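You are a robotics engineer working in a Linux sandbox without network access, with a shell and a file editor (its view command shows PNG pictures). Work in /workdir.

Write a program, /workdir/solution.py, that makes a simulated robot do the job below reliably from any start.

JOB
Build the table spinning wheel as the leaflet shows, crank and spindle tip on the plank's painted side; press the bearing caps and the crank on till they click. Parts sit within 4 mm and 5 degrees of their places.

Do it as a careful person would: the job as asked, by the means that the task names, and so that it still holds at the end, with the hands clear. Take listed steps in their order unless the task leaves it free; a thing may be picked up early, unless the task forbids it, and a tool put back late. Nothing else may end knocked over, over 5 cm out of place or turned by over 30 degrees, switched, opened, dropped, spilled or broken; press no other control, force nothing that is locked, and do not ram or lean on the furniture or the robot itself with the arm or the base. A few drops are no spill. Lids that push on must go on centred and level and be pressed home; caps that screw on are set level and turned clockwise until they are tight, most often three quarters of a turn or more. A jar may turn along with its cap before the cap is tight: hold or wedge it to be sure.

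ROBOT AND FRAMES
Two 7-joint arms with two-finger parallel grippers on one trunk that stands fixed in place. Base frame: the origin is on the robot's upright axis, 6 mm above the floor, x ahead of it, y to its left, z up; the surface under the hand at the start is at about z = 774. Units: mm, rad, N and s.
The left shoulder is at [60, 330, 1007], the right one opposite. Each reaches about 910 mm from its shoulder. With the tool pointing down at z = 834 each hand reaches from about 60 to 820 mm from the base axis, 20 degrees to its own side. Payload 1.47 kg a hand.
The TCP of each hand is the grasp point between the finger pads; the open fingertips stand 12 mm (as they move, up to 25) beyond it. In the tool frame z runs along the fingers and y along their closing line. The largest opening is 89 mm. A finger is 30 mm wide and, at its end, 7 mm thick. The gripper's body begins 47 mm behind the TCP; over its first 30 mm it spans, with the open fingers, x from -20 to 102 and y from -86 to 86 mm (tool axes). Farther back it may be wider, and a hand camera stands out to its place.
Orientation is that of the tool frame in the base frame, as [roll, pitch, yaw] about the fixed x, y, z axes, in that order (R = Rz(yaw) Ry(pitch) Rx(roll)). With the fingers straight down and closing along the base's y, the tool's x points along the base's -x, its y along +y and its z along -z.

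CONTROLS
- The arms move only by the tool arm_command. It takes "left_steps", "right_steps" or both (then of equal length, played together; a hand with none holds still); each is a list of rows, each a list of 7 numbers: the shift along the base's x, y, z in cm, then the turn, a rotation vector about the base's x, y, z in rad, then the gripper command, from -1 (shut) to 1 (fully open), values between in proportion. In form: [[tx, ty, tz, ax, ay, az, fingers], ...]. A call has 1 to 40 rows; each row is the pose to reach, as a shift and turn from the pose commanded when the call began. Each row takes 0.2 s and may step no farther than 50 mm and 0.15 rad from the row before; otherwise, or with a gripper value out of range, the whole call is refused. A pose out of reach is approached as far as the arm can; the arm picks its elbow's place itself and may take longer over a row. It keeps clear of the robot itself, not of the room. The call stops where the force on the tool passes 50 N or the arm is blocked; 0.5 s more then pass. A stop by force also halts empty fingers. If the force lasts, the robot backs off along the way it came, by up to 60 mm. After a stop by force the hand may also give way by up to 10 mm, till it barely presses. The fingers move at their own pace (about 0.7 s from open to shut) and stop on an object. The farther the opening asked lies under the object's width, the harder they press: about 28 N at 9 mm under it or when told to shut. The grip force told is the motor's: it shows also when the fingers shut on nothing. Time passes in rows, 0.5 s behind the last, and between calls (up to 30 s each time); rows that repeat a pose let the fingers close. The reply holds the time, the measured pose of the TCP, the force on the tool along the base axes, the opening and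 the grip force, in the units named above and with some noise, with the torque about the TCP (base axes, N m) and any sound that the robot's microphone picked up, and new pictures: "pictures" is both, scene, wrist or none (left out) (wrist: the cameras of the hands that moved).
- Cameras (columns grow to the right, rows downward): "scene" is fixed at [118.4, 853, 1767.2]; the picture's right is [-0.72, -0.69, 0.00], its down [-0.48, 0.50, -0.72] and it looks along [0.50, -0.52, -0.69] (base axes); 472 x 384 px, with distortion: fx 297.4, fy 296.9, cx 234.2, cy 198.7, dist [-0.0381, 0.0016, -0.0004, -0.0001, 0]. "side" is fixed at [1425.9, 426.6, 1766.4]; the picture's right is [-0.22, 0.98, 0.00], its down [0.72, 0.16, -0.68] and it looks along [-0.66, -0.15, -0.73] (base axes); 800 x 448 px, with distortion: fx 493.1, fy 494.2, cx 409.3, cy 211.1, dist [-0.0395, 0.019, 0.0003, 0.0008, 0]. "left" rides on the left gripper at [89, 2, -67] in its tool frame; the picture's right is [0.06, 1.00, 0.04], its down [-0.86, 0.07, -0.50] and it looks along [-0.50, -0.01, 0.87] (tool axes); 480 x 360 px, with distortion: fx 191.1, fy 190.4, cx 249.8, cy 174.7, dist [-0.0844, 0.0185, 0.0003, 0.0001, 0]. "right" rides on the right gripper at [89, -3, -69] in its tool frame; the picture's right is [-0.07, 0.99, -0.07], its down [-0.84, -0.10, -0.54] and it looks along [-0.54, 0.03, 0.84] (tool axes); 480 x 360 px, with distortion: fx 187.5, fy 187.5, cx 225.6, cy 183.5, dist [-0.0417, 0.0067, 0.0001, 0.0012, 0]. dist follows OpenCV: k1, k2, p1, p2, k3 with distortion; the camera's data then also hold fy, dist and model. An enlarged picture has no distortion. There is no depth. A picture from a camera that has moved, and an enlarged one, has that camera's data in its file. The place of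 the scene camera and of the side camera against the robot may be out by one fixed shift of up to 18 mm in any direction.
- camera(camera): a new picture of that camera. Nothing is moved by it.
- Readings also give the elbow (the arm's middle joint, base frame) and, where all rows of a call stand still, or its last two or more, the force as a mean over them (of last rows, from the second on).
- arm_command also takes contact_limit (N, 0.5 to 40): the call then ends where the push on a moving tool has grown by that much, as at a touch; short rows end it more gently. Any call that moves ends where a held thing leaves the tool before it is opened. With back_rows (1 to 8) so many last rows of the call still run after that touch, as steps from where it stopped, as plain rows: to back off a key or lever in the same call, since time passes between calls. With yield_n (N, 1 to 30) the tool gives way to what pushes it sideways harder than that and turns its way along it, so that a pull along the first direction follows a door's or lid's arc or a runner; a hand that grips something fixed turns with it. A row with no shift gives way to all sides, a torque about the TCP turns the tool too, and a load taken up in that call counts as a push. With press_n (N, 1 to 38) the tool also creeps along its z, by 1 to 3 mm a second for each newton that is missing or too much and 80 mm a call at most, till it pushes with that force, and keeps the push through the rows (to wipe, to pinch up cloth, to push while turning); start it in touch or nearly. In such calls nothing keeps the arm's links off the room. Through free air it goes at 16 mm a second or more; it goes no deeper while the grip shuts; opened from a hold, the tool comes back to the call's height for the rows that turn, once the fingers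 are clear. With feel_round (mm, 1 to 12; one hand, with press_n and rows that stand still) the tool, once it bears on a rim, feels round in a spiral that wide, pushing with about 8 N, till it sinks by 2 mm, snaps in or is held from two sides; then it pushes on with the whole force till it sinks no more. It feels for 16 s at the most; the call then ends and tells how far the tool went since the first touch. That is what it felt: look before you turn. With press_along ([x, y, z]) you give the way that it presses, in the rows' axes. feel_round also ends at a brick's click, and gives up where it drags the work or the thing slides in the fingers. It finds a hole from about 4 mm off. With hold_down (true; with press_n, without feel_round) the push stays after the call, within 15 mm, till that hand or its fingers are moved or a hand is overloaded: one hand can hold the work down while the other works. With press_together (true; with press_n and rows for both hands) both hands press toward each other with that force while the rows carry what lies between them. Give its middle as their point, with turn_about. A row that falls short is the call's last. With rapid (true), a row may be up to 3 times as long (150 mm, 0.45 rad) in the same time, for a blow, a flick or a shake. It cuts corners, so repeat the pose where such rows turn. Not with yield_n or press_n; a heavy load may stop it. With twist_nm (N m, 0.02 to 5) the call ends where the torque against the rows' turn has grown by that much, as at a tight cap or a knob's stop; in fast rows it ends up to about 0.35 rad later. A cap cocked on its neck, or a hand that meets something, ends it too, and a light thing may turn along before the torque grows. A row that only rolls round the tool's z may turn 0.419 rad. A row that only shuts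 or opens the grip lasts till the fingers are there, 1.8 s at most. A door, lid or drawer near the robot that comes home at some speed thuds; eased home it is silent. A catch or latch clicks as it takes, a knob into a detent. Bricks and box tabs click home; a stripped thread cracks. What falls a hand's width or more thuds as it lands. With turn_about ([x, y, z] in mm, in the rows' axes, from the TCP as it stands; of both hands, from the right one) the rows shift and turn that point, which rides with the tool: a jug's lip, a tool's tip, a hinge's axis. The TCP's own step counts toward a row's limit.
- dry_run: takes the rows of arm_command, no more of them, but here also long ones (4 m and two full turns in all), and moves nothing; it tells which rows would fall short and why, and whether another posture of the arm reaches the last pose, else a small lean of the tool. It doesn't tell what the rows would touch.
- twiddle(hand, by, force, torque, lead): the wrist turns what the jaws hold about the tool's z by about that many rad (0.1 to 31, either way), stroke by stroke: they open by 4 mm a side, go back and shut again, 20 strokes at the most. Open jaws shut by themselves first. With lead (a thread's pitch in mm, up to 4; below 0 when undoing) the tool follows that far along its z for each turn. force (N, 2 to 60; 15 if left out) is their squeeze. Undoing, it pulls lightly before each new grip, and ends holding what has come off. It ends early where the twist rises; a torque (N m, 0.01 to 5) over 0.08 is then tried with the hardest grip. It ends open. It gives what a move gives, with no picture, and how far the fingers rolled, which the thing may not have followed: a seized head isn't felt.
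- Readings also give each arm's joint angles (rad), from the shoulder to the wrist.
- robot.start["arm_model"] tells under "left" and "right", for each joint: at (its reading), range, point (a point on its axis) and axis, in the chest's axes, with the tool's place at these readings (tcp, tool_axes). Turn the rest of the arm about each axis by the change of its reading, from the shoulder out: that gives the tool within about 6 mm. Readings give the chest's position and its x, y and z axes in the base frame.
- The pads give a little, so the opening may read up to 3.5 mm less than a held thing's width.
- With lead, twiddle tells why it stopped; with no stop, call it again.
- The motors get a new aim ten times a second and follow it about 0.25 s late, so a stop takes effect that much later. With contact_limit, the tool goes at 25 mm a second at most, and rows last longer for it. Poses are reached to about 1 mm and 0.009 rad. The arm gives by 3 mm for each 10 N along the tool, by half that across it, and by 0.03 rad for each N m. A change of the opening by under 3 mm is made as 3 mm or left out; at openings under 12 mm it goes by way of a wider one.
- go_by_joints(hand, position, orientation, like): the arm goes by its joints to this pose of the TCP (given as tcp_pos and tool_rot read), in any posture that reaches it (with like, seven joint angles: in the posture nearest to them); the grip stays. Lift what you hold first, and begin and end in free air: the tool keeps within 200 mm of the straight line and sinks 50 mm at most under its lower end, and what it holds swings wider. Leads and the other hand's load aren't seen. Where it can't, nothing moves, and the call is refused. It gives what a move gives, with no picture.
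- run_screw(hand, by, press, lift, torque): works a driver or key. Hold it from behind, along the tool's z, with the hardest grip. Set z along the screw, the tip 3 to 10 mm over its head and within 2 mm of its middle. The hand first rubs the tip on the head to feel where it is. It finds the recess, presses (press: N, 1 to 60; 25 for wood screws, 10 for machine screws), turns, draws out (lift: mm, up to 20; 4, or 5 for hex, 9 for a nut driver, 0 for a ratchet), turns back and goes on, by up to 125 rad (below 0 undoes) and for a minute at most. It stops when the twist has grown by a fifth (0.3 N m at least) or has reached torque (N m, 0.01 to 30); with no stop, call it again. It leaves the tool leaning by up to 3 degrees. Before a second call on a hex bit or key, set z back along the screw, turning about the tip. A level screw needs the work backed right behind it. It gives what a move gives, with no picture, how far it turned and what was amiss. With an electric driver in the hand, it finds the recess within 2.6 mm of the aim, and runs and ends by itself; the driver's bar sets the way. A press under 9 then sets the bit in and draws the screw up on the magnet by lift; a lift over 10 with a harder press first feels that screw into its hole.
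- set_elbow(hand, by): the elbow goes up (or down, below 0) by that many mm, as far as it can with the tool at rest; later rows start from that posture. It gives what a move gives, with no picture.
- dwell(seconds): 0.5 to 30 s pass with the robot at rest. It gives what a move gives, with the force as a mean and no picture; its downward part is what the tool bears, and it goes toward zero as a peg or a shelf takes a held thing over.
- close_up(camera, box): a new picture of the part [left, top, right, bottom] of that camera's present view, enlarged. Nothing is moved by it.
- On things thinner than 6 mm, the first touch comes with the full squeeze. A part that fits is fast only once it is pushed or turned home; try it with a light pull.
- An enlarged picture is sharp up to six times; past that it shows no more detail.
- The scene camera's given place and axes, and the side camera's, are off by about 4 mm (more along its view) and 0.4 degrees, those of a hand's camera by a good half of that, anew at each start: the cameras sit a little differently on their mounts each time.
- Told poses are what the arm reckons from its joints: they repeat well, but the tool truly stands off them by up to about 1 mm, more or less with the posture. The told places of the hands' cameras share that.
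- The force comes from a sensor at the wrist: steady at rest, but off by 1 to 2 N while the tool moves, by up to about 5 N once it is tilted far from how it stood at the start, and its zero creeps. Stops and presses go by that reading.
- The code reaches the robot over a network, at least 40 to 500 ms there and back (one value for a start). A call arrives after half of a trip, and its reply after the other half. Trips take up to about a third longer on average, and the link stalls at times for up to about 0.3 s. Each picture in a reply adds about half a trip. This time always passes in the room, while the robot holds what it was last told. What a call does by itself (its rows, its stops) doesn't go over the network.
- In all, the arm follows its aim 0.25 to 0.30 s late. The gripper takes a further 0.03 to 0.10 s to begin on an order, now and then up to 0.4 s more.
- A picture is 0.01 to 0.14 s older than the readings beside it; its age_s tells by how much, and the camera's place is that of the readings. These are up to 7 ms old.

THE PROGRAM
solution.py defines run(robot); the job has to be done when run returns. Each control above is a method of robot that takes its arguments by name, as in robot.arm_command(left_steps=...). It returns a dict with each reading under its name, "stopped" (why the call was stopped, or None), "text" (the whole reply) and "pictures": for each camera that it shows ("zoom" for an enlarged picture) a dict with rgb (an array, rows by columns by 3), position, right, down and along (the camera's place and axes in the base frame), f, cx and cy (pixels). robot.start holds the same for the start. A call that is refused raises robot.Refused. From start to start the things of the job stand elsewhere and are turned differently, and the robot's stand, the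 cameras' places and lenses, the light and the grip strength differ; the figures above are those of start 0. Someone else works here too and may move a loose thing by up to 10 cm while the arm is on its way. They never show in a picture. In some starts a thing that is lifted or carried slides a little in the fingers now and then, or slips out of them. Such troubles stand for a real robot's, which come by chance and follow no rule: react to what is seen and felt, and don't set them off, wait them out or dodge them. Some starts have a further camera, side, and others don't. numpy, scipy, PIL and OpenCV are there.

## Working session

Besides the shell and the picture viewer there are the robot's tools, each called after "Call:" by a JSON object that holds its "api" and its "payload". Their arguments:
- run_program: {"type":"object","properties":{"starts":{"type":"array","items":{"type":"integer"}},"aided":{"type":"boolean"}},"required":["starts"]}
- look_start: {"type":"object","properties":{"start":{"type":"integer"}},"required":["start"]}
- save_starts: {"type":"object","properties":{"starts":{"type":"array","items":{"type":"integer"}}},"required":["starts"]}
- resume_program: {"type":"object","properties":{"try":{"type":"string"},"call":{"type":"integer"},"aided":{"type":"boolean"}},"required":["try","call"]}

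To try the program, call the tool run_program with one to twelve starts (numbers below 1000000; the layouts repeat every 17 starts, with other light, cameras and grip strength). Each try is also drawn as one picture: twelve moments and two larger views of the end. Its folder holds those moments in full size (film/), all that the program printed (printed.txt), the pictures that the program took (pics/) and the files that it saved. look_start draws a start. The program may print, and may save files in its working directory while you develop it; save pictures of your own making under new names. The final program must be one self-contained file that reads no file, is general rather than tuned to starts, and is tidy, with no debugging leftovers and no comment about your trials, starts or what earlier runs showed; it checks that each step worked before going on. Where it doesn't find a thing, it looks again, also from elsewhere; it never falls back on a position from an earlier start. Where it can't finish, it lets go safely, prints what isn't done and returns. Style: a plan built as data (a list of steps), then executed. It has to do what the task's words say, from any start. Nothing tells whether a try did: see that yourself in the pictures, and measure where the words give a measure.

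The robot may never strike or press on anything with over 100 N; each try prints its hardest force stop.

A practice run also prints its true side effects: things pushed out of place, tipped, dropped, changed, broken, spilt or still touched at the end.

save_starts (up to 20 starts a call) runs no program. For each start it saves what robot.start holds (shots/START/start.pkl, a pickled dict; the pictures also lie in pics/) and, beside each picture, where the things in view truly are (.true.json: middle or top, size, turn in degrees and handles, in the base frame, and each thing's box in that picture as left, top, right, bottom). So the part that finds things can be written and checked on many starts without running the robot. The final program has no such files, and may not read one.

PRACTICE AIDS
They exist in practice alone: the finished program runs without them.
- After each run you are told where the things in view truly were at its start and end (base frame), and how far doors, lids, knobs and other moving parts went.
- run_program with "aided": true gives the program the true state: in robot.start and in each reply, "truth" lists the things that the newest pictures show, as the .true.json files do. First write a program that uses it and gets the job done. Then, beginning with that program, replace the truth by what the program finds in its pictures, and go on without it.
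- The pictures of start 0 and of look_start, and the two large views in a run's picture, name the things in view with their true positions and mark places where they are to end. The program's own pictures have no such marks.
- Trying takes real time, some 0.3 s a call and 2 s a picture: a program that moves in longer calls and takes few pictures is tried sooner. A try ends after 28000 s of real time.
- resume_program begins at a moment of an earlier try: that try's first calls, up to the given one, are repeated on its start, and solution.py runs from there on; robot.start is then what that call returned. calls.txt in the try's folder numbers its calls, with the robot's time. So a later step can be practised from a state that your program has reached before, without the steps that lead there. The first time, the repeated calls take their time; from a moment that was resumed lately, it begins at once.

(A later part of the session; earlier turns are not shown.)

Call:
{"api": "run_program", "payload": {"starts": [40,43,46,25,27,28,30,33]}}

```text
start 40: the program ran to its end; ended at 1068 s after 467 calls; force stops 0; side effects: none; picture: runs/022_start40/film.png
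truly, at the start (base frame, mm): spinning wheel plank middle [537.0, -116.0, 821.0], turned 135.0 degrees; tall post middle [692.0, -500.0, 861.0], turned -84.0 degrees; short post middle [737.0, 215.0, 833.0], turned 114.0 degrees; tall post middle [682.0, -403.0, 861.0], turned -84.0 degrees; short post middle [714.0, 279.0, 833.0], turned -74.0 degrees; spoked wheel middle [593.0, -441.0, 896.0], turned 90.0 degrees; green spindle middle [552.0, 304.0, 833.0], turned 109.0 degrees; distaff middle [552.0, 155.0, 874.0], turned 16.0 degrees; dressed wool cone middle [611.0, 217.0, 839.0], turned -57.0 degrees; blue yarn bobbin middle [648.0, 172.0, 833.0], turned -138.0 degrees; bearing cap middle [770.0, -468.0, 823.0], turned 126.0 degrees; bearing cap middle [727.0, -408.0, 823.0], turned 111.0 degrees; red crank middle [651.0, 340.0, 830.0], turned 149.0 degrees; spindle parts board middle [621.0, 251.0, 814.0], turned 109.0 degrees
truly, at the end (base frame, mm): spinning wheel plank middle [534.0, -114.0, 821.0], turned 135.0 degrees; tall post middle [617.0, -149.0, 865.0], turned -44.0 degrees; short post middle [413.0, -29.0, 836.0], turned -45.0 degrees; tall post middle [568.0, -198.0, 865.0], turned -45.0 degrees; short post middle [449.0, 7.0, 836.0], turned -45.0 degrees; spoked wheel middle [599.0, -167.0, 922.0], turned 135.0 degrees; green spindle middle [445.0, 3.0, 866.0], turned 135.0 degrees; distaff middle [458.0, -107.0, 878.0], turned -11.0 degrees; dressed wool cone middle [458.0, -108.0, 941.0], turned -73.0 degrees; blue yarn bobbin middle [527.0, -39.0, 837.0], turned -139.0 degrees; bearing cap middle [617.0, -149.0, 937.0], turned -43.0 degrees; bearing cap middle [568.0, -198.0, 937.0], turned -45.0 degrees; red crank middle [644.0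, -122.0, 902.0], turned 135.0 degrees; small green t-shirt middle [346.0, 634.0, 824.0], its own corners (two of the hem, then the upper outer ends) [[329.0, 584.0, 797.0], [330.0, 650.0, 796.0], [320.0, 718.0, 796.0], [388.0, 571.0, 796.0]], the middle of its top edge [357.0, 690.0, 817.0], 20% lying open; saffron mortar middle [571.0, 567.0, 823.0], turned -86.0 degrees; small wicker basket middle [341.0, 632.0, 827.0], turned -86.0 degrees
truly, parts that move: pepper mill crank turns from 0 (shut) to 360 (open) degrees: 0 at the start, 0 to 0 on the way, 0 at the end; pepper mill drawer slides from 0 (shut) to 70 (open) mm: -0 at the start, -0 to -0 on the way, -0 at the end

start 43: the program ran to its end; ended at 951 s after 454 calls; force stops 0; side effects: none; picture: runs/022_start43/film.png
truly, at the start (base frame, mm): spinning wheel plank middle [626.0, -99.0, 811.0], turned 98.0 degrees; tall post middle [577.0, -412.0, 852.0], turned 83.0 degrees; short post middle [611.0, 337.0, 822.0], turned -100.0 degrees; tall post middle [566.0, -510.0, 852.0], turned 83.0 degrees; short post middle [598.0, 269.0, 823.0], turned -11.0 degrees; spoked wheel middle [669.0, -473.0, 892.0], turned -97.0 degrees; green spindle middle [728.0, 165.0, 823.0], turned -101.0 degrees; distaff middle [804.0, 296.0, 865.0], turned 53.0 degrees; dressed wool cone middle [735.0, 264.0, 829.0], turned -171.0 degrees; blue yarn bobbin middle [696.0, 331.0, 823.0], turned -97.0 degrees; bearing cap middle [513.0, -425.0, 813.0], turned 33.0 degrees; bearing cap middle [504.0, -493.0, 813.0], turned -177.0 degrees; red crank middle [587.0, 205.0, 820.0], turned -163.0 degrees; spindle parts board middle [694.0, 246.0, 803.0], turned -101.0 degrees
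truly, at the end (base frame, mm): spinning wheel plank middle [627.0, -99.0, 811.0], turned 98.0 degrees; tall post middle [603.0, -187.0, 855.0], turned -82.0 degrees; short post middle [632.0, 51.0, 826.0], turned -82.0 degrees; tall post middle [673.0, -177.0, 855.0], turned -82.0 degrees; short post middle [582.0, 45.0, 826.0], turned -82.0 degrees; spoked wheel middle [647.0, -181.0, 913.0], turned 98.0 degrees; green spindle middle [629.0, 51.0, 856.0], turned 98.0 degrees; distaff middle [570.0, -47.0, 869.0], turned 121.0 degrees; dressed wool cone middle [571.0, -47.0, 932.0], turned 178.0 degrees; blue yarn bobbin middle [668.0, -33.0, 827.0], turned 166.0 degrees; bearing cap middle [603.0, -187.0, 928.0], turned 99.0 degrees; bearing cap middle [673.0, -177.0, 928.0], turned -82.0 degrees; red crank middle [711.0, -172.0, 893.0], turned 98.0 degrees; small green t-shirt middle [467.0, 660.0, 813.0], its own corners (two of the hem, then the upper outer ends) [[442.0, 614.0, 786.0], [454.0, 679.0, 785.0], [456.0, 747.0, 786.0], [498.0, 591.0, 786.0]], the middle of its top edge [488.0, 713.0, 806.0], 20% lying open; small wicker basket middle [462.0, 659.0, 816.0], turned -96.0 degrees; leaflet middle [878.0, -385.0, 911.0], turned -98.0 degrees
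truly, parts that move: pepper mill drawer slides from 0 (shut) to 70 (open) mm: -0 at the start, -0 to -0 on the way, -0 at the end; pepper mill crank turns from 0 (shut) to 360 (open) degrees: 0 at the start, 0 to 0 on the way, 0 at the end

start 46: the program ran to its end; ended at 717 s after 359 calls; force stops 0; side effects: none; picture: runs/022_start46/film.png
truly, at the start (base frame, mm): spinning wheel plank middle [600.0, 82.0, 822.0], turned -19.0 degrees; tall post middle [722.0, -233.0, 863.0], turned -83.0 degrees; short post middle [720.0, 385.0, 834.0], turned -98.0 degrees; tall post middle [711.0, -135.0, 863.0], turned 100.0 degrees; short post middle [726.0, 454.0, 834.0], turned -94.0 degrees; spoked wheel middle [619.0, -196.0, 903.0], turned 97.0 degrees; green spindle middle [585.0, 545.0, 834.0], turned 86.0 degrees; distaff middle [523.0, 405.0, 876.0], turned -157.0 degrees; dressed wool cone middle [600.0, 472.0, 840.0], turned 1.0 degrees; blue yarn bobbin middle [622.0, 419.0, 834.0], turned 41.0 degrees; bearing cap middle [774.0, -236.0, 824.0], turned -33.0 degrees; bearing cap middle [784.0, -156.0, 824.0], turned 68.0 degrees; red crank middle [727.0, 525.0, 831.0], turned -115.0 degrees; spindle parts board middle [627.0, 467.0, 814.0], turned 86.0 degrees
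truly, at the end (base frame, mm): spinning wheel plank middle [595.0, 80.0, 822.0], turned -20.0 degrees; tall post middle [504.0, 75.0, 867.0], turned -20.0 degrees; short post middle [743.0, 53.0, 838.0], turned 160.0 degrees; tall post middle [529.0, 142.0, 867.0], turned 160.0 degrees; short post middle [726.0, 454.0, 834.0], turned -95.0 degrees; spoked wheel middle [513.0, 101.0, 924.0], turned -20.0 degrees; green spindle middle [585.0, 545.0, 834.0], turned 85.0 degrees; distaff middle [523.0, 406.0, 876.0], turned -157.0 degrees; dressed wool cone middle [599.0, 472.0, 840.0], turned 1.0 degrees; blue yarn bobbin middle [622.0, 419.0, 834.0], turned 41.0 degrees; bearing cap middle [504.0, 75.0, 940.0], turned -20.0 degrees; bearing cap middle [529.0, 142.0, 940.0], turned 160.0 degrees; red crank middle [491.0, 40.0, 905.0], turned -20.0 degrees; leaflet middle [951.0, -79.0, 922.0], turned -84.0 degrees; sugar loaf middle [926.0, 259.0, 903.0], turned 107.0 degrees; wheel parts board middle [677.0, -189.0, 849.0], turned 97.0 degrees
truly, parts that move: pepper mill drawer slides from 0 (shut) to 70 (open) mm: -0 at the start, -0 to -0 on the way, -0 at the end

start 25: the program ran to its end; ended at 1619 s after 558 calls; force stops 0; side effects: none; picture: runs/022_start25/film.png
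truly, at the start (base frame, mm): spinning wheel plank middle [488.0, -98.0, 802.0], turned 144.0 degrees; tall post middle [675.0, -448.0, 841.0], turned 91.0 degrees; short post middle [736.0, 173.0, 813.0], turned -82.0 degrees; tall post middle [673.0, -352.0, 841.0], turned -89.0 degrees; short post middle [726.0, 239.0, 813.0], turned -82.0 degrees; spoked wheel middle [579.0, -402.0, 880.0], turned 91.0 degrees; green spindle middle [574.0, 295.0, 813.0], turned 98.0 degrees; distaff middle [545.0, 150.0, 854.0], turned 128.0 degrees; dressed wool cone middle [584.0, 230.0, 819.0], turned 74.0 degrees; blue yarn bobbin middle [649.0, 183.0, 813.0], turned 61.0 degrees; bearing cap middle [747.0, -433.0, 803.0], turned -112.0 degrees; bearing cap middle [747.0, -356.0, 803.0], turned 167.0 degrees; red crank middle [689.0, 330.0, 810.0], turned 62.0 degrees; small green t-shirt middle [318.0, 647.0, 805.0], its own corners (two of the hem, then the upper outer ends) [[301.0, 598.0, 778.0], [302.0, 664.0, 777.0], [292.0, 731.0, 777.0], [359.0, 584.0, 777.0]], the middle of its top edge [329.0, 703.0, 798.0], 20% lying open; small wicker basket middle [313.0, 645.0, 808.0], turned -87.0 degrees; saffron mortar middle [542.0, 578.0, 804.0], turned -87.0 degrees
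truly, at the end (base frame, mm): spinning wheel plank middle [482.0, -99.0, 802.0], turned 145.0 degrees; tall post middle [569.0, -117.0, 845.0], turned 145.0 degrees; short post middle [350.0, -37.0, 817.0], turned 145.0 degrees; tall post middle [530.0, -174.0, 845.0], turned -35.0 degrees; short post middle [379.0, 4.0, 817.0], turned 145.0 degrees; spoked wheel middle [554.0, -139.0, 901.0], turned 146.0 degrees; green spindle middle [376.0, -1.0, 846.0], turned 145.0 degrees; distaff middle [407.0, -105.0, 858.0], turned 63.0 degrees; dressed wool cone middle [407.0, -105.0, 920.0], turned 23.0 degrees; blue yarn bobbin middle [462.0, -27.0, 817.0], turned 71.0 degrees; bearing cap middle [569.0, -117.0, 916.0], turned 145.0 degrees; bearing cap middle [530.0, -174.0, 916.0], turned 145.0 degrees; red crank middle [590.0, -87.0, 882.0], turned 146.0 degrees; saffron mortar middle [542.0, 578.0, 804.0], turned -87.0 degrees; small green t-shirt middle [318.0, 647.0, 805.0], its own corners (two of the hem, then the upper outer ends) [[301.0, 598.0, 778.0], [302.0, 664.0, 777.0], [292.0, 731.0, 777.0], [359.0, 584.0, 777.0]], the middle of its top edge [329.0, 703.0, 798.0], 20% lying open; pomegranate half middle [526.0, 768.0, 793.0], turned 69.0 degrees
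truly, parts that move: pepper mill crank turns from 0 (shut) to 360 (open) degrees: 0 at the start, 0 to 0 on the way, 0 at the end; pepper mill drawer slides from 0 (shut) to 70 (open) mm: -0 at the start, -0 to -0 on the way, -0 at the end

start 27: the program ran to its end; ended at 1155 s after 543 calls; force stops 0; side effects: none; picture: runs/022_start27/film.png
truly, at the start (base frame, mm): spinning wheel plank middle [504.0, 123.0, 820.0], turned -4.0 degrees; tall post middle [639.0, 505.0, 859.0], turned 90.0 degrees; short post middle [568.0, -109.0, 831.0], turned 166.0 degrees; tall post middle [639.0, 408.0, 859.0], turned 90.0 degrees; short post middle [552.0, -174.0, 831.0], turned 76.0 degrees; spoked wheel middle [735.0, 456.0, 899.0], turned -90.0 degrees; green spindle middle [672.0, -284.0, 831.0], turned -104.0 degrees; distaff middle [754.0, -161.0, 872.0], turned -11.0 degrees; dressed wool cone middle [679.0, -218.0, 837.0], turned 144.0 degrees; blue yarn bobbin middle [637.0, -150.0, 831.0], turned 47.0 degrees; bearing cap middle [575.0, 490.0, 821.0], turned -95.0 degrees; bearing cap middle [553.0, 417.0, 821.0], turned -102.0 degrees; red crank middle [550.0, -262.0, 828.0], turned -98.0 degrees
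truly, at the end (base frame, mm): spinning wheel plank middle [504.0, 123.0, 820.0], turned -4.0 degrees; tall post middle [420.0, 94.0, 863.0], turned -4.0 degrees; short post middle [650.0, 139.0, 835.0], turned 176.0 degrees; tall post middle [425.0, 164.0, 863.0], turned -4.0 degrees; short post middle [646.0, 89.0, 835.0], turned -4.0 degrees; spoked wheel middle [422.0, 122.0, 919.0], turned -4.0 degrees; green spindle middle [647.0, 94.0, 864.0], turned -4.0 degrees; distaff middle [565.0, 168.0, 876.0], turned 105.0 degrees; dressed wool cone middle [564.0, 167.0, 938.0], turned 129.0 degrees; blue yarn bobbin middle [558.0, 72.0, 835.0], turned 56.0 degrees; bearing cap middle [420.0, 94.0, 934.0], turned -4.0 degrees; bearing cap middle [425.0, 164.0, 934.0], turned -4.0 degrees; red crank middle [418.0, 59.0, 900.0], turned -4.0 degrees; small green t-shirt middle [469.0, 878.0, 823.0], its own corners (two of the hem, then the upper outer ends) [[445.0, 832.0, 795.0], [455.0, 897.0, 795.0], [455.0, 965.0, 795.0], [501.0, 810.0, 795.0]], the middle of its top edge [488.0, 932.0, 816.0], 20% lying open; small wicker basket middle [463.0, 877.0, 825.0], turned -95.0 degrees; saffron mortar middle [681.0, 779.0, 822.0], turned -95.0 degrees
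truly, parts that move: pepper mill crank turns from 0 (shut) to 360 (open) degrees: 0 at the start, 0 to 0 on the way, 0 at the end; pepper mill drawer slides from 0 (shut) to 70 (open) mm: -0 at the start, -0 to -0 on the way, -0 at the end

start 28: the program ran to its end; ended at 1133 s after 513 calls; force stops 0; side effects: none; picture: runs/022_start28/film.png
truly, at the start (base frame, mm): spinning wheel plank middle [489.0, 77.0, 819.0], turned 73.0 degrees; tall post middle [665.0, -321.0, 858.0], turned -110.0 degrees; short post middle [744.0, 298.0, 830.0], turned -101.0 degrees; tall post middle [698.0, -230.0, 858.0], turned -107.0 degrees; short post middle [753.0, 365.0, 830.0], turned 172.0 degrees; spoked wheel middle [591.0, -244.0, 898.0], turned 70.0 degrees; green spindle middle [621.0, 461.0, 830.0], turned 82.0 degrees; distaff middle [553.0, 329.0, 871.0], turned -116.0 degrees; dressed wool cone middle [602.0, 398.0, 836.0], turned -154.0 degrees; blue yarn bobbin middle [683.0, 297.0, 830.0], turned -1.0 degrees; bearing cap middle [729.0, -319.0, 820.0], turned -20.0 degrees; bearing cap middle [767.0, -259.0, 820.0], turned -79.0 degrees; red crank middle [765.0, 432.0, 827.0], turned 48.0 degrees; spindle parts board middle [658.0, 383.0, 811.0], turned 82.0 degrees; wheel parts board middle [645.0, -263.0, 845.0], turned 70.0 degrees
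truly, at the end (base frame, mm): spinning wheel plank middle [489.0, 77.0, 819.0], turned 73.0 degrees; tall post middle [499.0, -12.0, 862.0], turned -107.0 degrees; short post middle [507.0, 223.0, 834.0], turned -107.0 degrees; tall post middle [432.0, 8.0, 862.0], turned -107.0 degrees; short post middle [555.0, 208.0, 834.0], turned 73.0 degrees; spoked wheel middle [474.0, -5.0, 918.0], turned 74.0 degrees; green spindle middle [551.0, 210.0, 863.0], turned 74.0 degrees; distaff middle [459.0, 146.0, 875.0], turned -146.0 degrees; dressed wool cone middle [460.0, 146.0, 938.0], turned 157.0 degrees; blue yarn bobbin middle [552.0, 118.0, 834.0], turned -1.0 degrees; bearing cap middle [499.0, -12.0, 934.0], turned 73.0 degrees; bearing cap middle [432.0, 8.0, 934.0], turned -107.0 degrees; red crank middle [534.0, -23.0, 899.0], turned 74.0 degrees; saffron mortar middle [595.0, 706.0, 821.0], turned -88.0 degrees; small green t-shirt middle [372.0, 779.0, 822.0], its own corners (two of the hem, then the upper outer ends) [[354.0, 730.0, 794.0], [356.0, 795.0, 794.0], [348.0, 863.0, 794.0], [412.0, 715.0, 794.0]], the middle of its top edge [384.0, 834.0, 815.0], 20% lying open; small wicker basket middle [367.0, 777.0, 824.0], turned -88.0 degrees
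truly, parts that move: pepper mill drawer slides from 0 (shut) to 70 (open) mm: -0 at the start, -0 to -0 on the way, -0 at the end

start 30: the program ran to its end; ended at 1524 s after 641 calls; force stops 0; side effects: none; picture: runs/022_start30/film.png
truly, at the start (base frame, mm): spinning wheel plank middle [524.0, 12.0, 813.0], turned 22.0 degrees; tall post middle [650.0, 389.0, 852.0], turned 104.0 degrees; short post middle [557.0, -269.0, 824.0], turned 5.0 degrees; tall post middle [673.0, 296.0, 852.0], turned 104.0 degrees; short post middle [563.0, -335.0, 824.0], turned 95.0 degrees; spoked wheel middle [754.0, 365.0, 891.0], turned -76.0 degrees; green spindle middle [711.0, -398.0, 825.0], turned -85.0 degrees; distaff middle [747.0, -257.0, 865.0], turned -87.0 degrees; dressed wool cone middle [700.0, -347.0, 830.0], turned 72.0 degrees; blue yarn bobbin middle [646.0, -290.0, 825.0], turned 19.0 degrees; bearing cap middle [586.0, 355.0, 815.0], turned -31.0 degrees; bearing cap middle [613.0, 265.0, 815.0], turned 171.0 degrees; red crank middle [556.0, -414.0, 822.0], turned 12.0 degrees; spindle parts board middle [658.0, -331.0, 806.0], turned -85.0 degrees; leaflet middle [929.0, -272.0, 915.0], turned -93.0 degrees
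truly, at the end (base frame, mm): spinning wheel plank middle [524.0, 12.0, 813.0], turned 22.0 degrees; tall post middle [463.0, -50.0, 856.0], turned -158.0 degrees; short post middle [647.0, 89.0, 828.0], turned 22.0 degrees; tall post middle [437.0, 13.0, 856.0], turned -158.0 degrees; short post middle [665.0, 43.0, 828.0], turned 22.0 degrees; spoked wheel middle [453.0, -26.0, 911.0], turned 22.0 degrees; green spindle middle [663.0, 49.0, 857.0], turned 22.0 degrees; distaff middle [559.0, 78.0, 869.0], turned -169.0 degrees; dressed wool cone middle [559.0, 78.0, 930.0], turned 161.0 degrees; blue yarn bobbin middle [595.0, -10.0, 829.0], turned 9.0 degrees; bearing cap middle [437.0, 13.0, 926.0], turned 21.0 degrees; bearing cap middle [463.0, -50.0, 926.0], turned 22.0 degrees; red crank middle [476.0, -83.0, 892.0], turned 22.0 degrees; sugar loaf middle [938.0, 59.0, 896.0], turned 7.0 degrees; wheel parts board middle [699.0, 352.0, 839.0], turned -76.0 degrees; rock candy stick middle [975.0, 275.0, 790.0], turned -152.0 degrees
truly, parts that move: pepper mill crank turns from 0 (shut) to 360 (open) degrees: 0 at the start, 0 to 0 on the way, 0 at the end

start 33: the program ran to its end; ended at 920 s after 442 calls; force stops 0; side effects: none; picture: runs/022_start33/film.png
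truly, at the start (base frame, mm): spinning wheel plank middle [542.0, 167.0, 807.0], turned 15.0 degrees; tall post middle [568.0, 520.0, 847.0], turned 106.0 degrees; short post middle [551.0, -125.0, 818.0], turned 95.0 degrees; tall post middle [595.0, 425.0, 847.0], turned 106.0 degrees; short post middle [562.0, -193.0, 818.0], turned 99.0 degrees; spoked wheel middle [676.0, 499.0, 887.0], turned -74.0 degrees; green spindle middle [720.0, -246.0, 818.0], turned -81.0 degrees; distaff middle [746.0, -97.0, 860.0], turned -14.0 degrees; dressed wool cone middle [689.0, -177.0, 824.0], turned 22.0 degrees; blue yarn bobbin middle [614.0, -123.0, 819.0], turned 153.0 degrees; bearing cap middle [499.0, 488.0, 808.0], turned 65.0 degrees; bearing cap middle [545.0, 400.0, 808.0], turned 51.0 degrees; red crank middle [582.0, -239.0, 816.0], turned 121.0 degrees
truly, at the end (base frame, mm): spinning wheel plank middle [542.0, 167.0, 807.0], turned 15.0 degrees; tall post middle [470.0, 111.0, 851.0], turned 15.0 degrees; short post middle [679.0, 230.0, 822.0], turned 15.0 degrees; tall post middle [452.0, 180.0, 851.0], turned -165.0 degrees; short post middle [691.0, 180.0, 822.0], turned 15.0 degrees; spoked wheel middle [463.0, 138.0, 908.0], turned 15.0 degrees; green spindle middle [690.0, 185.0, 852.0], turned 15.0 degrees; distaff middle [587.0, 230.0, 864.0], turned 0.0 degrees; dressed wool cone middle [587.0, 230.0, 928.0], turned 129.0 degrees; blue yarn bobbin middle [612.0, 135.0, 822.0], turned 33.0 degrees; bearing cap middle [470.0, 111.0, 924.0], turned 14.0 degrees; bearing cap middle [452.0, 180.0, 924.0], turned -165.0 degrees; red crank middle [480.0, 75.0, 889.0], turned 15.0 degrees; saffron mortar middle [514.0, 771.0, 808.0], turned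 -84.0 degrees; brass pestle middle [623.0, 753.0, 787.0], turned 172.0 degrees; pepper mill crank middle [813.0, 753.0, 968.0], turned to 0.0 degrees (shut 0.0, open 360.0)
truly, parts that move: pepper mill crank turns from 0 (shut) to 360 (open) degrees: 0 at the start, 0 to 0 on the way, 0 at the end
```

```bash
cd /workdir && mkdir -p bak/ctx5 && cp src/*.py bak/ctx5/ && wc -l src/*.py && tail -30 runs/022_start46/printed.txt | cut -c1-220
```

```text
   111 src/a_geometry.py
   276 src/b_shapes.py
    76 src/c_parts.py
   195 src/d_vision.py
    73 src/e_gripper.py
   230 src/f_arm.py
   133 src/g_finding.py
   158 src/h_bench.py
   310 src/i_planner.py
    83 src/j_mover.py
   259 src/k_scout.py
   172 src/l_handler.py
   327 src/m_builder.py
  2403 total
  #350 short -1.1 w 12.1
  #354 see short post 0.76 d[ 0.1  0.3 -0.2] r[ 0.9  1.6 -0.1] 
  off rear short post [-3.9 -6.6 -0.3] [-0.1  0.8 -0.4] WRONG
  #359 see short post 0.78 d[-0.3 -0.1 -0.4] r[ 0.2 -1.3  0.1] 
d
    if 'truth' not in s.robot.start: return _build(s)
                                            ~~~~~~^^^
  File "solution.py", line 2393, in build
    if not (self.attempt(self.advance, step) and self.open_steps()):
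            ~~~~~~~~~~~~^^^^^^^^^^^^^^^^^^^^
  File "solution.py", line 2374, in attempt
    action(*arguments)
    ~~~~~~^^^^^^^^^^^^
  File "solution.py", line 2456, in new
    r=old(s,*a,**k)
  File "solution.py", line 2312, in advance
    self.insert(step, holders[0])
    ~~~~~~~~~~~^^^^^^^^^^^^^^^^^^
  File "solution.py", line 2263, in insert
    self.check(step, part)
    ~~~~~~~~~~^^^^^^^^^^^^
  File "solution.py", line 2271, in check
    if not self.sits_right(step, part, share=MENDABLE if self.done(step) else 1):
           ~~~~~~~~~~~~~~~^^^^^^^^^^^^^^^^^^^^^^^^^^^^^^^^^^^^^^^^^^^^^^^^^^^^^^
  File "solution.py", line 2457, in new
    if after: after(s,r,b,*a,**k)
              ~~~~~^^^^^^^^^^^^^^
TypeError: _done() got an unexpected keyword argument 'share'

                                                                                                                                                                                                                            
```

```bash
cd /workdir; cat dev/t.sh dev/final.sh dev/build.sh
```

```text
#!/bin/sh
# troubles only
for d in "$@"; do echo "--- $d"; grep -E '^== |Trouble|Not done|built|FIND|SLIDE|STRAIGHTEN|CHAOS|refused|heard: [^s]|handover|Error|left the|blocked|passed' /workdir/runs/$d/printed.txt | awk '/^== /{h=$0;next}{if(h)printf "%s | ",h;h="";print}' | cut -c1-230; done
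#!/bin/sh
# offsets seen in the last review (only those over 2 mm or 2.5 deg)
for d in "$@"; do python3 - $d <<'P'
import sys,re,numpy as np
t=open(f'/workdir/runs/{sys.argv[1]}/printed.txt').read();o=[]
for m in re.finditer(r'off ([a-z ]+) \[(.*?)\] \[(.*?)\]',t[t.rfind('review'):]):
    d,r=(np.array(m[k].split(),float) for k in(2,3));r[abs(r)>8]=0
    if np.linalg.norm(d)>2 or np.linalg.norm(r)>2.5: o.append('%s %s %s'%(m[1],' '.join(m[2].split()),'r '+' '.join(m[3].split()) if np.linalg.norm(r)>2.5 else ''))
print(sys.argv[1],t.strip().split('\n')[-1][:40],'|',' | '.join(o))
P
done
#!/bin/sh
cd /workdir; cat src/*.py "$@" dev/rec.py > solution.py; python3 -m py_compile solution.py
```

```bash
cd /workdir && cat src/m_builder.py
```

```text
# ---------------------------------------------------------------------------- building

STEPS = {step.name: step for step in PLAN}
TRIES = 18
TOLERANCE, TILT_TOLERANCE = 4.0, np.radians(5)
TRUE, MENDABLE = 0.8, 2.5  # between these shares of the tolerance a fitted part is set right where it is
CLICK_SHARE = 0.2  # of its depth a part may stand out till it is pressed home


def nearest(place, part):
    """Of the poses that look like the place, the one nearest to the part's."""
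    if part.kind.turns == ROUND:
        return pose(swing(part.pose[:3, 2], place[:3, 2]) @ part.pose[:3, :3], place[:3, 3])
    return min(spun(place, part.kind.turns), key=lambda frame: norm(frame - part.pose))


class Builder(Handler):
    """Carries out the steps of the plan."""

    def __init__(self, robot):
        super().__init__(robot)
        self.fitted, self.clicked, self.leaning = {}, set(), set()
        self.tries, self.straightened = Counter(), Counter()
        self.placer, self.plank_drawn = None, False

    def drawn_place(self, step):
        return self.bench.plank.pose @ scaled(step.seat, self.bench.scale)

    def place(self, step):
        """Where the step's part belongs, going by how the parts that bear it really stand."""
        drawn = self.drawn_place(step)
        bearers = [(self.fitted[name], self.drawn_place(STEPS[name])) for name in step.on if name in self.fitted]
        if len(bearers) == len(step.on) == 1:
            return bearers[0][0].pose @ inv(bearers[0][1]) @ drawn
        tops = [apply(part.pose - frame, Z * part.shape.corners[:, 2].max()) for part, frame in bearers]
        return shifted(drawn, np.mean(tops, axis=0) * [1, 1, 0]) if tops else drawn

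    def way(self, step):
        return self.place(step)[:3, :3] @ step.seat[:3, :3].T @ step.way

    def entry(self, step):
        return -self.way(step) * (step.depth * self.bench.scale + HOVER)

    def loose(self, kind):
        return [part for part in self.bench.parts if part.kind is kind and part not in self.fitted.values()]

    def stand_off(self, step):
        return CLICK_SHARE * step.depth if step.press_at and step.name not in self.clicked else 0

    def sits_right(self, step, part, place=None, share=1.0):
        """Whether the part is at the place, on its bearers if none is given, within that share of the tolerance."""
        place = nearest(self.place(step) if place is None else place, part)
        off = apply(part.pose - place, part.shape.middle) @ self.bench.plank.pose[:3, :3]
        off += np.clip(-off @ step.way, 0, self.stand_off(step)) * np.array(step.way)
        return norm(off) < share * TOLERANCE and norm(rotvec(part.pose @ inv(place))) < share * TILT_TOLERANCE

    def plan(self, step):
        """A loose part for the step, how to carry it, and whether that ends at its place."""
        if not self.loose(step.kind):
            raise Trouble(f"no {step.kind.name} was found")
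        target, way, troubles = self.place(step), self.way(step), []
        parts = sorted(self.loose(step.kind), key=lambda part: norm(part.middle - target[:3, 3]))
        arms = sorted(self.arms, key=lambda arm: arm.shoulder @ way)
        for part, placers in itertools.product(parts, [arms[:1], arms[1:]] if step.back_at else [arms]):
            try:
                carry, arrives = plan_carry(Obstacles(self.bench, part), self.arms, part, target, self.entry(step), placers)
                last = carry.legs[-1]
                if arrives and step.back_at:
                    self.plan_backing(step, last.arm, last.end @ last.hold)
                return part, carry, arrives
            except Trouble as trouble:
                troubles.append(trouble)
        raise troubles[0]

    def plan_press(self, step, arms, obstacles):
        """The arm and the pose of its tool for pressing the step's part home."""
        spot = apply(self.fitted[step.name].pose, Z * step.press_at * self.bench.scale)
        for choice in plan_pushes(obstacles, arms, spot, self.way(step)).choices():
            return choice
        raise Trouble(f"no hand can press on the {step.name}")

    def plan_backing(self, step, arm, tool):
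        """The pose in which the other hand backs the step's bearer and leaves room for the arm at that pose."""
        backer, way, bearer = self.other(arm), self.way(step), STEPS[step.on[0]]
        spot, drawn = (apply(frame, Z * step.back_at * self.bench.scale)
                       for frame in (self.fitted[bearer.name].pose, self.drawn_place(bearer)))
        station = plan_pushes(Obstacles(self.bench), [backer], spot + way * (way @ (drawn - spot)), -way)
        apart = cKDTree(arm.spine(tool)).query(backer.spine(station.tools()))[0].min(-1)
        station.costs += np.where(apart > 125, np.maximum(190 - apart, 0) / 40, np.inf)
        hand = gripper_points(60)
        for _, backing in station.choices():
            obstacles = Obstacles(self.bench, further=backer.cloud(backing, gripper_points(0)))
            above = obstacles.lifted(arm, tool, 16, hand)
            if (not obstacles.rise(arm.links(tool), LINK_RADIUS) and np.isfinite(arm.strain(above, 1))
                    and passing_gap([tool, above], 60, backer.cloud(backing, gripper_points(0))) > 12):
                return backing
        raise Trouble(f"the {backer.name} hand cannot back the {bearer.name}")

    def make_room(self, step, arm, tool):
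        """Takes the other hand out of the way, or behind the part that the arm will push on."""
        if step.back_at:
            backing = self.plan_backing(step, arm, tool)
            self.park_both()
            self.reach_for(self.other(arm), backing, -self.way(step))
        else:
            self.park(self.other(arm))

    def draw_plank_nearer(self):
        arm, tool, shift = plan_drag(Obstacles(self.bench), self.arms)
        arm.asked_opening, self.plank_drawn = PEG_OPENING, True
        self.travel(arm, tool)
        arm.grip(0)
        arm.nudge(shift, pace=3)
        arm.grip(PEG_OPENING)
        self.bench.slide(self.bench.plank, shifted(self.bench.plank.pose, shift))
        self.review()

    def fetch(self, step):
        """Gets a part for the step into a grip that can put it in, or to a spot from where that can be done."""
        for part in self.loose(step.kind):
            if self.sits_right(step, part):
                self.fitted[step.name] = part
                return
        if step.press_at:
            bearer = self.fitted[step.on[0]]
            self.match_seated(bearer, self.close_sights(bearer))
        try:
            part, (_, legs), arrives = self.plan(step)
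        except Trouble as trouble:
            if isinstance(trouble, OutOfReach) and not self.plank_drawn:
                return self.draw_plank_nearer()
            self.tries[step] += 3
            for part in self.loose(step.kind):
                self.lose(part)
            raise
        half_in = norm((part.pose - self.place(step))[:3, 3]) < 15
        self.pick(part, legs[0], -self.way(step) if half_in else Z)
        if len(legs) == 2:
            self.hand_over(*legs)
        last = legs[-1]
        if arrives:
            last.arm.load.aim = last.end @ last.hold
        else:
            self.set_down(last.arm, last.end)

    def aim(self, step, arm):
        """The turn about its own z with which the load can be put in as it is held, or None."""
        load, place = arm.load, self.place(step)
        frames = spun(place, step.kind.turns)
        if load.aim is not None:
            off = norm(carried(frames @ inv(load.offset) - load.aim, np.eye(3) * -30), axis=-1).max(-1)
            if off.min() < 6:
                return inv(place) @ frames[off.argmin()]
        for _, load.aim in held_station(Obstacles(self.bench), arm, frames, self.entry(step)).choices():
            return inv(place) @ load.aim @ load.offset
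        return None

    def insert(self, step, arm):
        """Puts the load in its place, or sets it aside if its grip does not serve."""
        load = arm.load
        load.tries += 1
        if load.part.kind is not step.kind or load.tries > 3 or self.aim(step, arm) is None:
            return self.put_away(arm)
        aim = load.aim
        self.make_room(step, arm, aim)
        self.offer(arm, shifted(aim, self.entry(step)))
        if not step.on:
            self.update_plank(arm, self.place(step)[:3, 3])
        seen = [self.update(arm, self.fitted[name], STANDING) for name in step.on]
        if seen and not any(seen) and load.tries == 1:
            raise Trouble(f"the {step.on[0]} is not seen in its place")
        turn = self.aim(step, arm)
        if turn is None or norm(motion(aim, load.aim)[3:]) > 0.25:
            raise Trouble(f"the {step.name} has slid in the fingers")
        target, way = self.place(step) @ turn, self.way(step)
        arm.way_back = [shifted(target, self.entry(step)) @ inv(load.offset)]
        enough = HOME + self.stand_off(step)
        shortfall = self.lower(arm, target, way, step.depth * self.bench.scale, enough)
        if not -HOME < shortfall < enough and self.update_load(arm):
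            shortfall = (target - arm.pose @ load.offset)[:3, 3] @ way
        if not -HOME - 1 < shortfall < enough + 1:
            raise Trouble(f"the {step.name} does not go in")
        self.release(arm)
        part, self.placer = load.part, arm
        part.pose = shifted(part.pose, way * shortfall) @ inv(turn)
        if not (self.update(arm, part, SEATED) and self.sits_right(step, part)):
            self.check(step, part)
        self.fitted[step.name] = part

    def check(self, step, part):
        """Makes sure by a close look that the part sits in the step's place."""
        if not self.match_seated(part, self.close_sights(part)):
            self.lose(part)
            raise Trouble(f"the {step.name} is gone from its place")
        if not self.sits_right(step, part, share=MENDABLE if self.done(step) else 1):
            raise Trouble(f"the {step.name} sits askew")

    def press_home(self, step):
        way, backer = self.way(step), self.other(self.placer) if step.back_at else None
        if backer and not backer.parked:
            arm, tool = self.plan_press(step, [self.placer], self.obstacles(self.placer))
        else:
            arm, tool = self.plan_press(step, [self.placer] if backer else self.arms, Obstacles(self.bench))
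            self.make_room(step, arm, tool)
        self.reach_for(arm, shifted(tool, -way * 3), way)
        self.press(arm, way, backer)
        self.withdraw(arm)
        arm.grip(FULL_OPENING)
        if backer:
            self.park_both()
        if not arm.heard_click:
            raise Trouble(f"the {step.name} did not click")

    def straighten(self, step):
        """Takes hold of a fitted part that leans or has shifted, and sets it right."""
        self.leaning.remove(step.name)
        self.straightened[step.name] += 1
        part = self.fitted[step.name]
        if not self.match_seated(part, self.close_sights(part)) or self.sits_right(step, part, self.drawn_place(step), TRUE):
            return
        leg = plan_hold(Obstacles(self.bench, part), self.arms, part)
        self.take_hold(part, leg)
        place = nearest(self.drawn_place(step), part)
        by = motion(leg.arm.pose, shifted(place, Z * (part.pose - place)[2, 3]) @ inv(leg.arm.load.offset))
        leg.arm.nudge(by[:3], by[3:], pace=1, contact_limit=TOUCH)
        leg.arm.nudge(Z * min((place - part.pose)[2, 3], -0.5), pace=1.5, contact_limit=TOUCH)
        self.release(leg.arm)

    def advance(self, step):
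        """Brings the step one move nearer to being done."""
        holders = [arm for arm in self.arms if arm.load]
        for arm in self.arms:
            arm.heard_click = False
        try:
            if holders:
                self.insert(step, holders[0])
            elif step.name in self.leaning:
                self.straighten(step)
            elif step.name in self.fitted:
                self.press_home(step)
            else:
                self.fetch(step)
        finally:
            if any(arm.heard_click for arm in self.arms):
                self.clicked.add(step.name)

    def free_hands(self):
        """Takes note of what has been dropped, and takes the hands out from among the things."""
        for arm in (self.latest, self.other(self.latest)):
            if arm.dropped:
                arm.load.part.pose = arm.pose @ arm.load.offset
                self.lose(arm.load.part)
                arm.load = None
        if not any(arm.parked for arm in self.arms):
            self.park_both()
        for arm in self.arms:
            self.withdraw(arm)
            arm.grip(0 if arm.load else FULL_OPENING)

    def review(self):
        """Looks over the whole bench; a step whose part is not in its place any more counts as open."""
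        self.free_hands()
        loads = [arm.load for arm in self.arms if arm.load]
        if loads and loads[0].tries != 2:
            return
        for support in self.bench.supports[:1 if loads else None]:
            self.relocate(support)
        for end in (-1, 1):
            group = {step: self.fitted[step.name] for step in PLAN if step.name in self.fitted and step.seat[0, 3] * end > 0}
            if not group:
                continue
            sights = self.two_sights(np.vstack([part.corners for part in group.values()]), 320)
            self.match(self.bench.plank, sights, STANDING)
            for step, part in group.items():
                fine = self.match_seated(part, sights) and self.sits_right(step, part)
                if not (fine or step.name in self.clicked or self.attempt(self.check, step, part)):
                    del self.fitted[step.name]
        self.leaning = {step.name for step in PLAN if self.done(step) and self.straightened[step.name] < 2
                        and not self.sits_right(step, self.fitted[step.name], self.drawn_place(step), TRUE)}
        for step in PLAN:
            if step.name not in self.fitted and set(step.on) <= set(self.fitted) and step.on and self.missing()[step.kind]:
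                part = Thing(step.kind.shape(self.bench.scale), self.place(step), step.kind)
                if self.match(part, self.close_sights(part), LYING):
                    self.bench.add(part)
        self.find_missing()

    def let_go(self):
        self.free_hands()
        for arm in self.arms:
            if arm.load:
                self.put_away(arm)
        self.park_both()

    def attempt(self, action, *arguments, times=1):
        """Whether the action went through without trouble, in so many tries."""
        for _ in range(times):
            try:
                action(*arguments)
                return True
            except (Trouble, self.robot.Refused) as trouble:
                print(f"Trouble: {trouble}")
        return False

    def done(self, step):
        return step.name in self.fitted and (not step.press_at or step.name in self.clicked)

    def open_steps(self):
        return [step for step in PLAN if step.name in self.leaning or not self.done(step)]

    def build(self):
        """Works on the first open step; after a trouble and at the end it looks over everything."""
        while self.open_steps():
            step = self.open_steps()[0]
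            self.tries[step] += 1
            if self.tries[step] > TRIES:
                return
            if not (self.attempt(self.advance, step) and self.open_steps()):
                self.attempt(self.review, times=3)


def run(robot):
    builder = Builder(robot)
    if builder.attempt(builder.survey, times=3):
        builder.build()
    builder.attempt(builder.let_go, times=3)
    left = [step.name for step in builder.open_steps()]
    print(f"Not done: {', '.join(left)}" if left else "The spinning wheel is built.")
```

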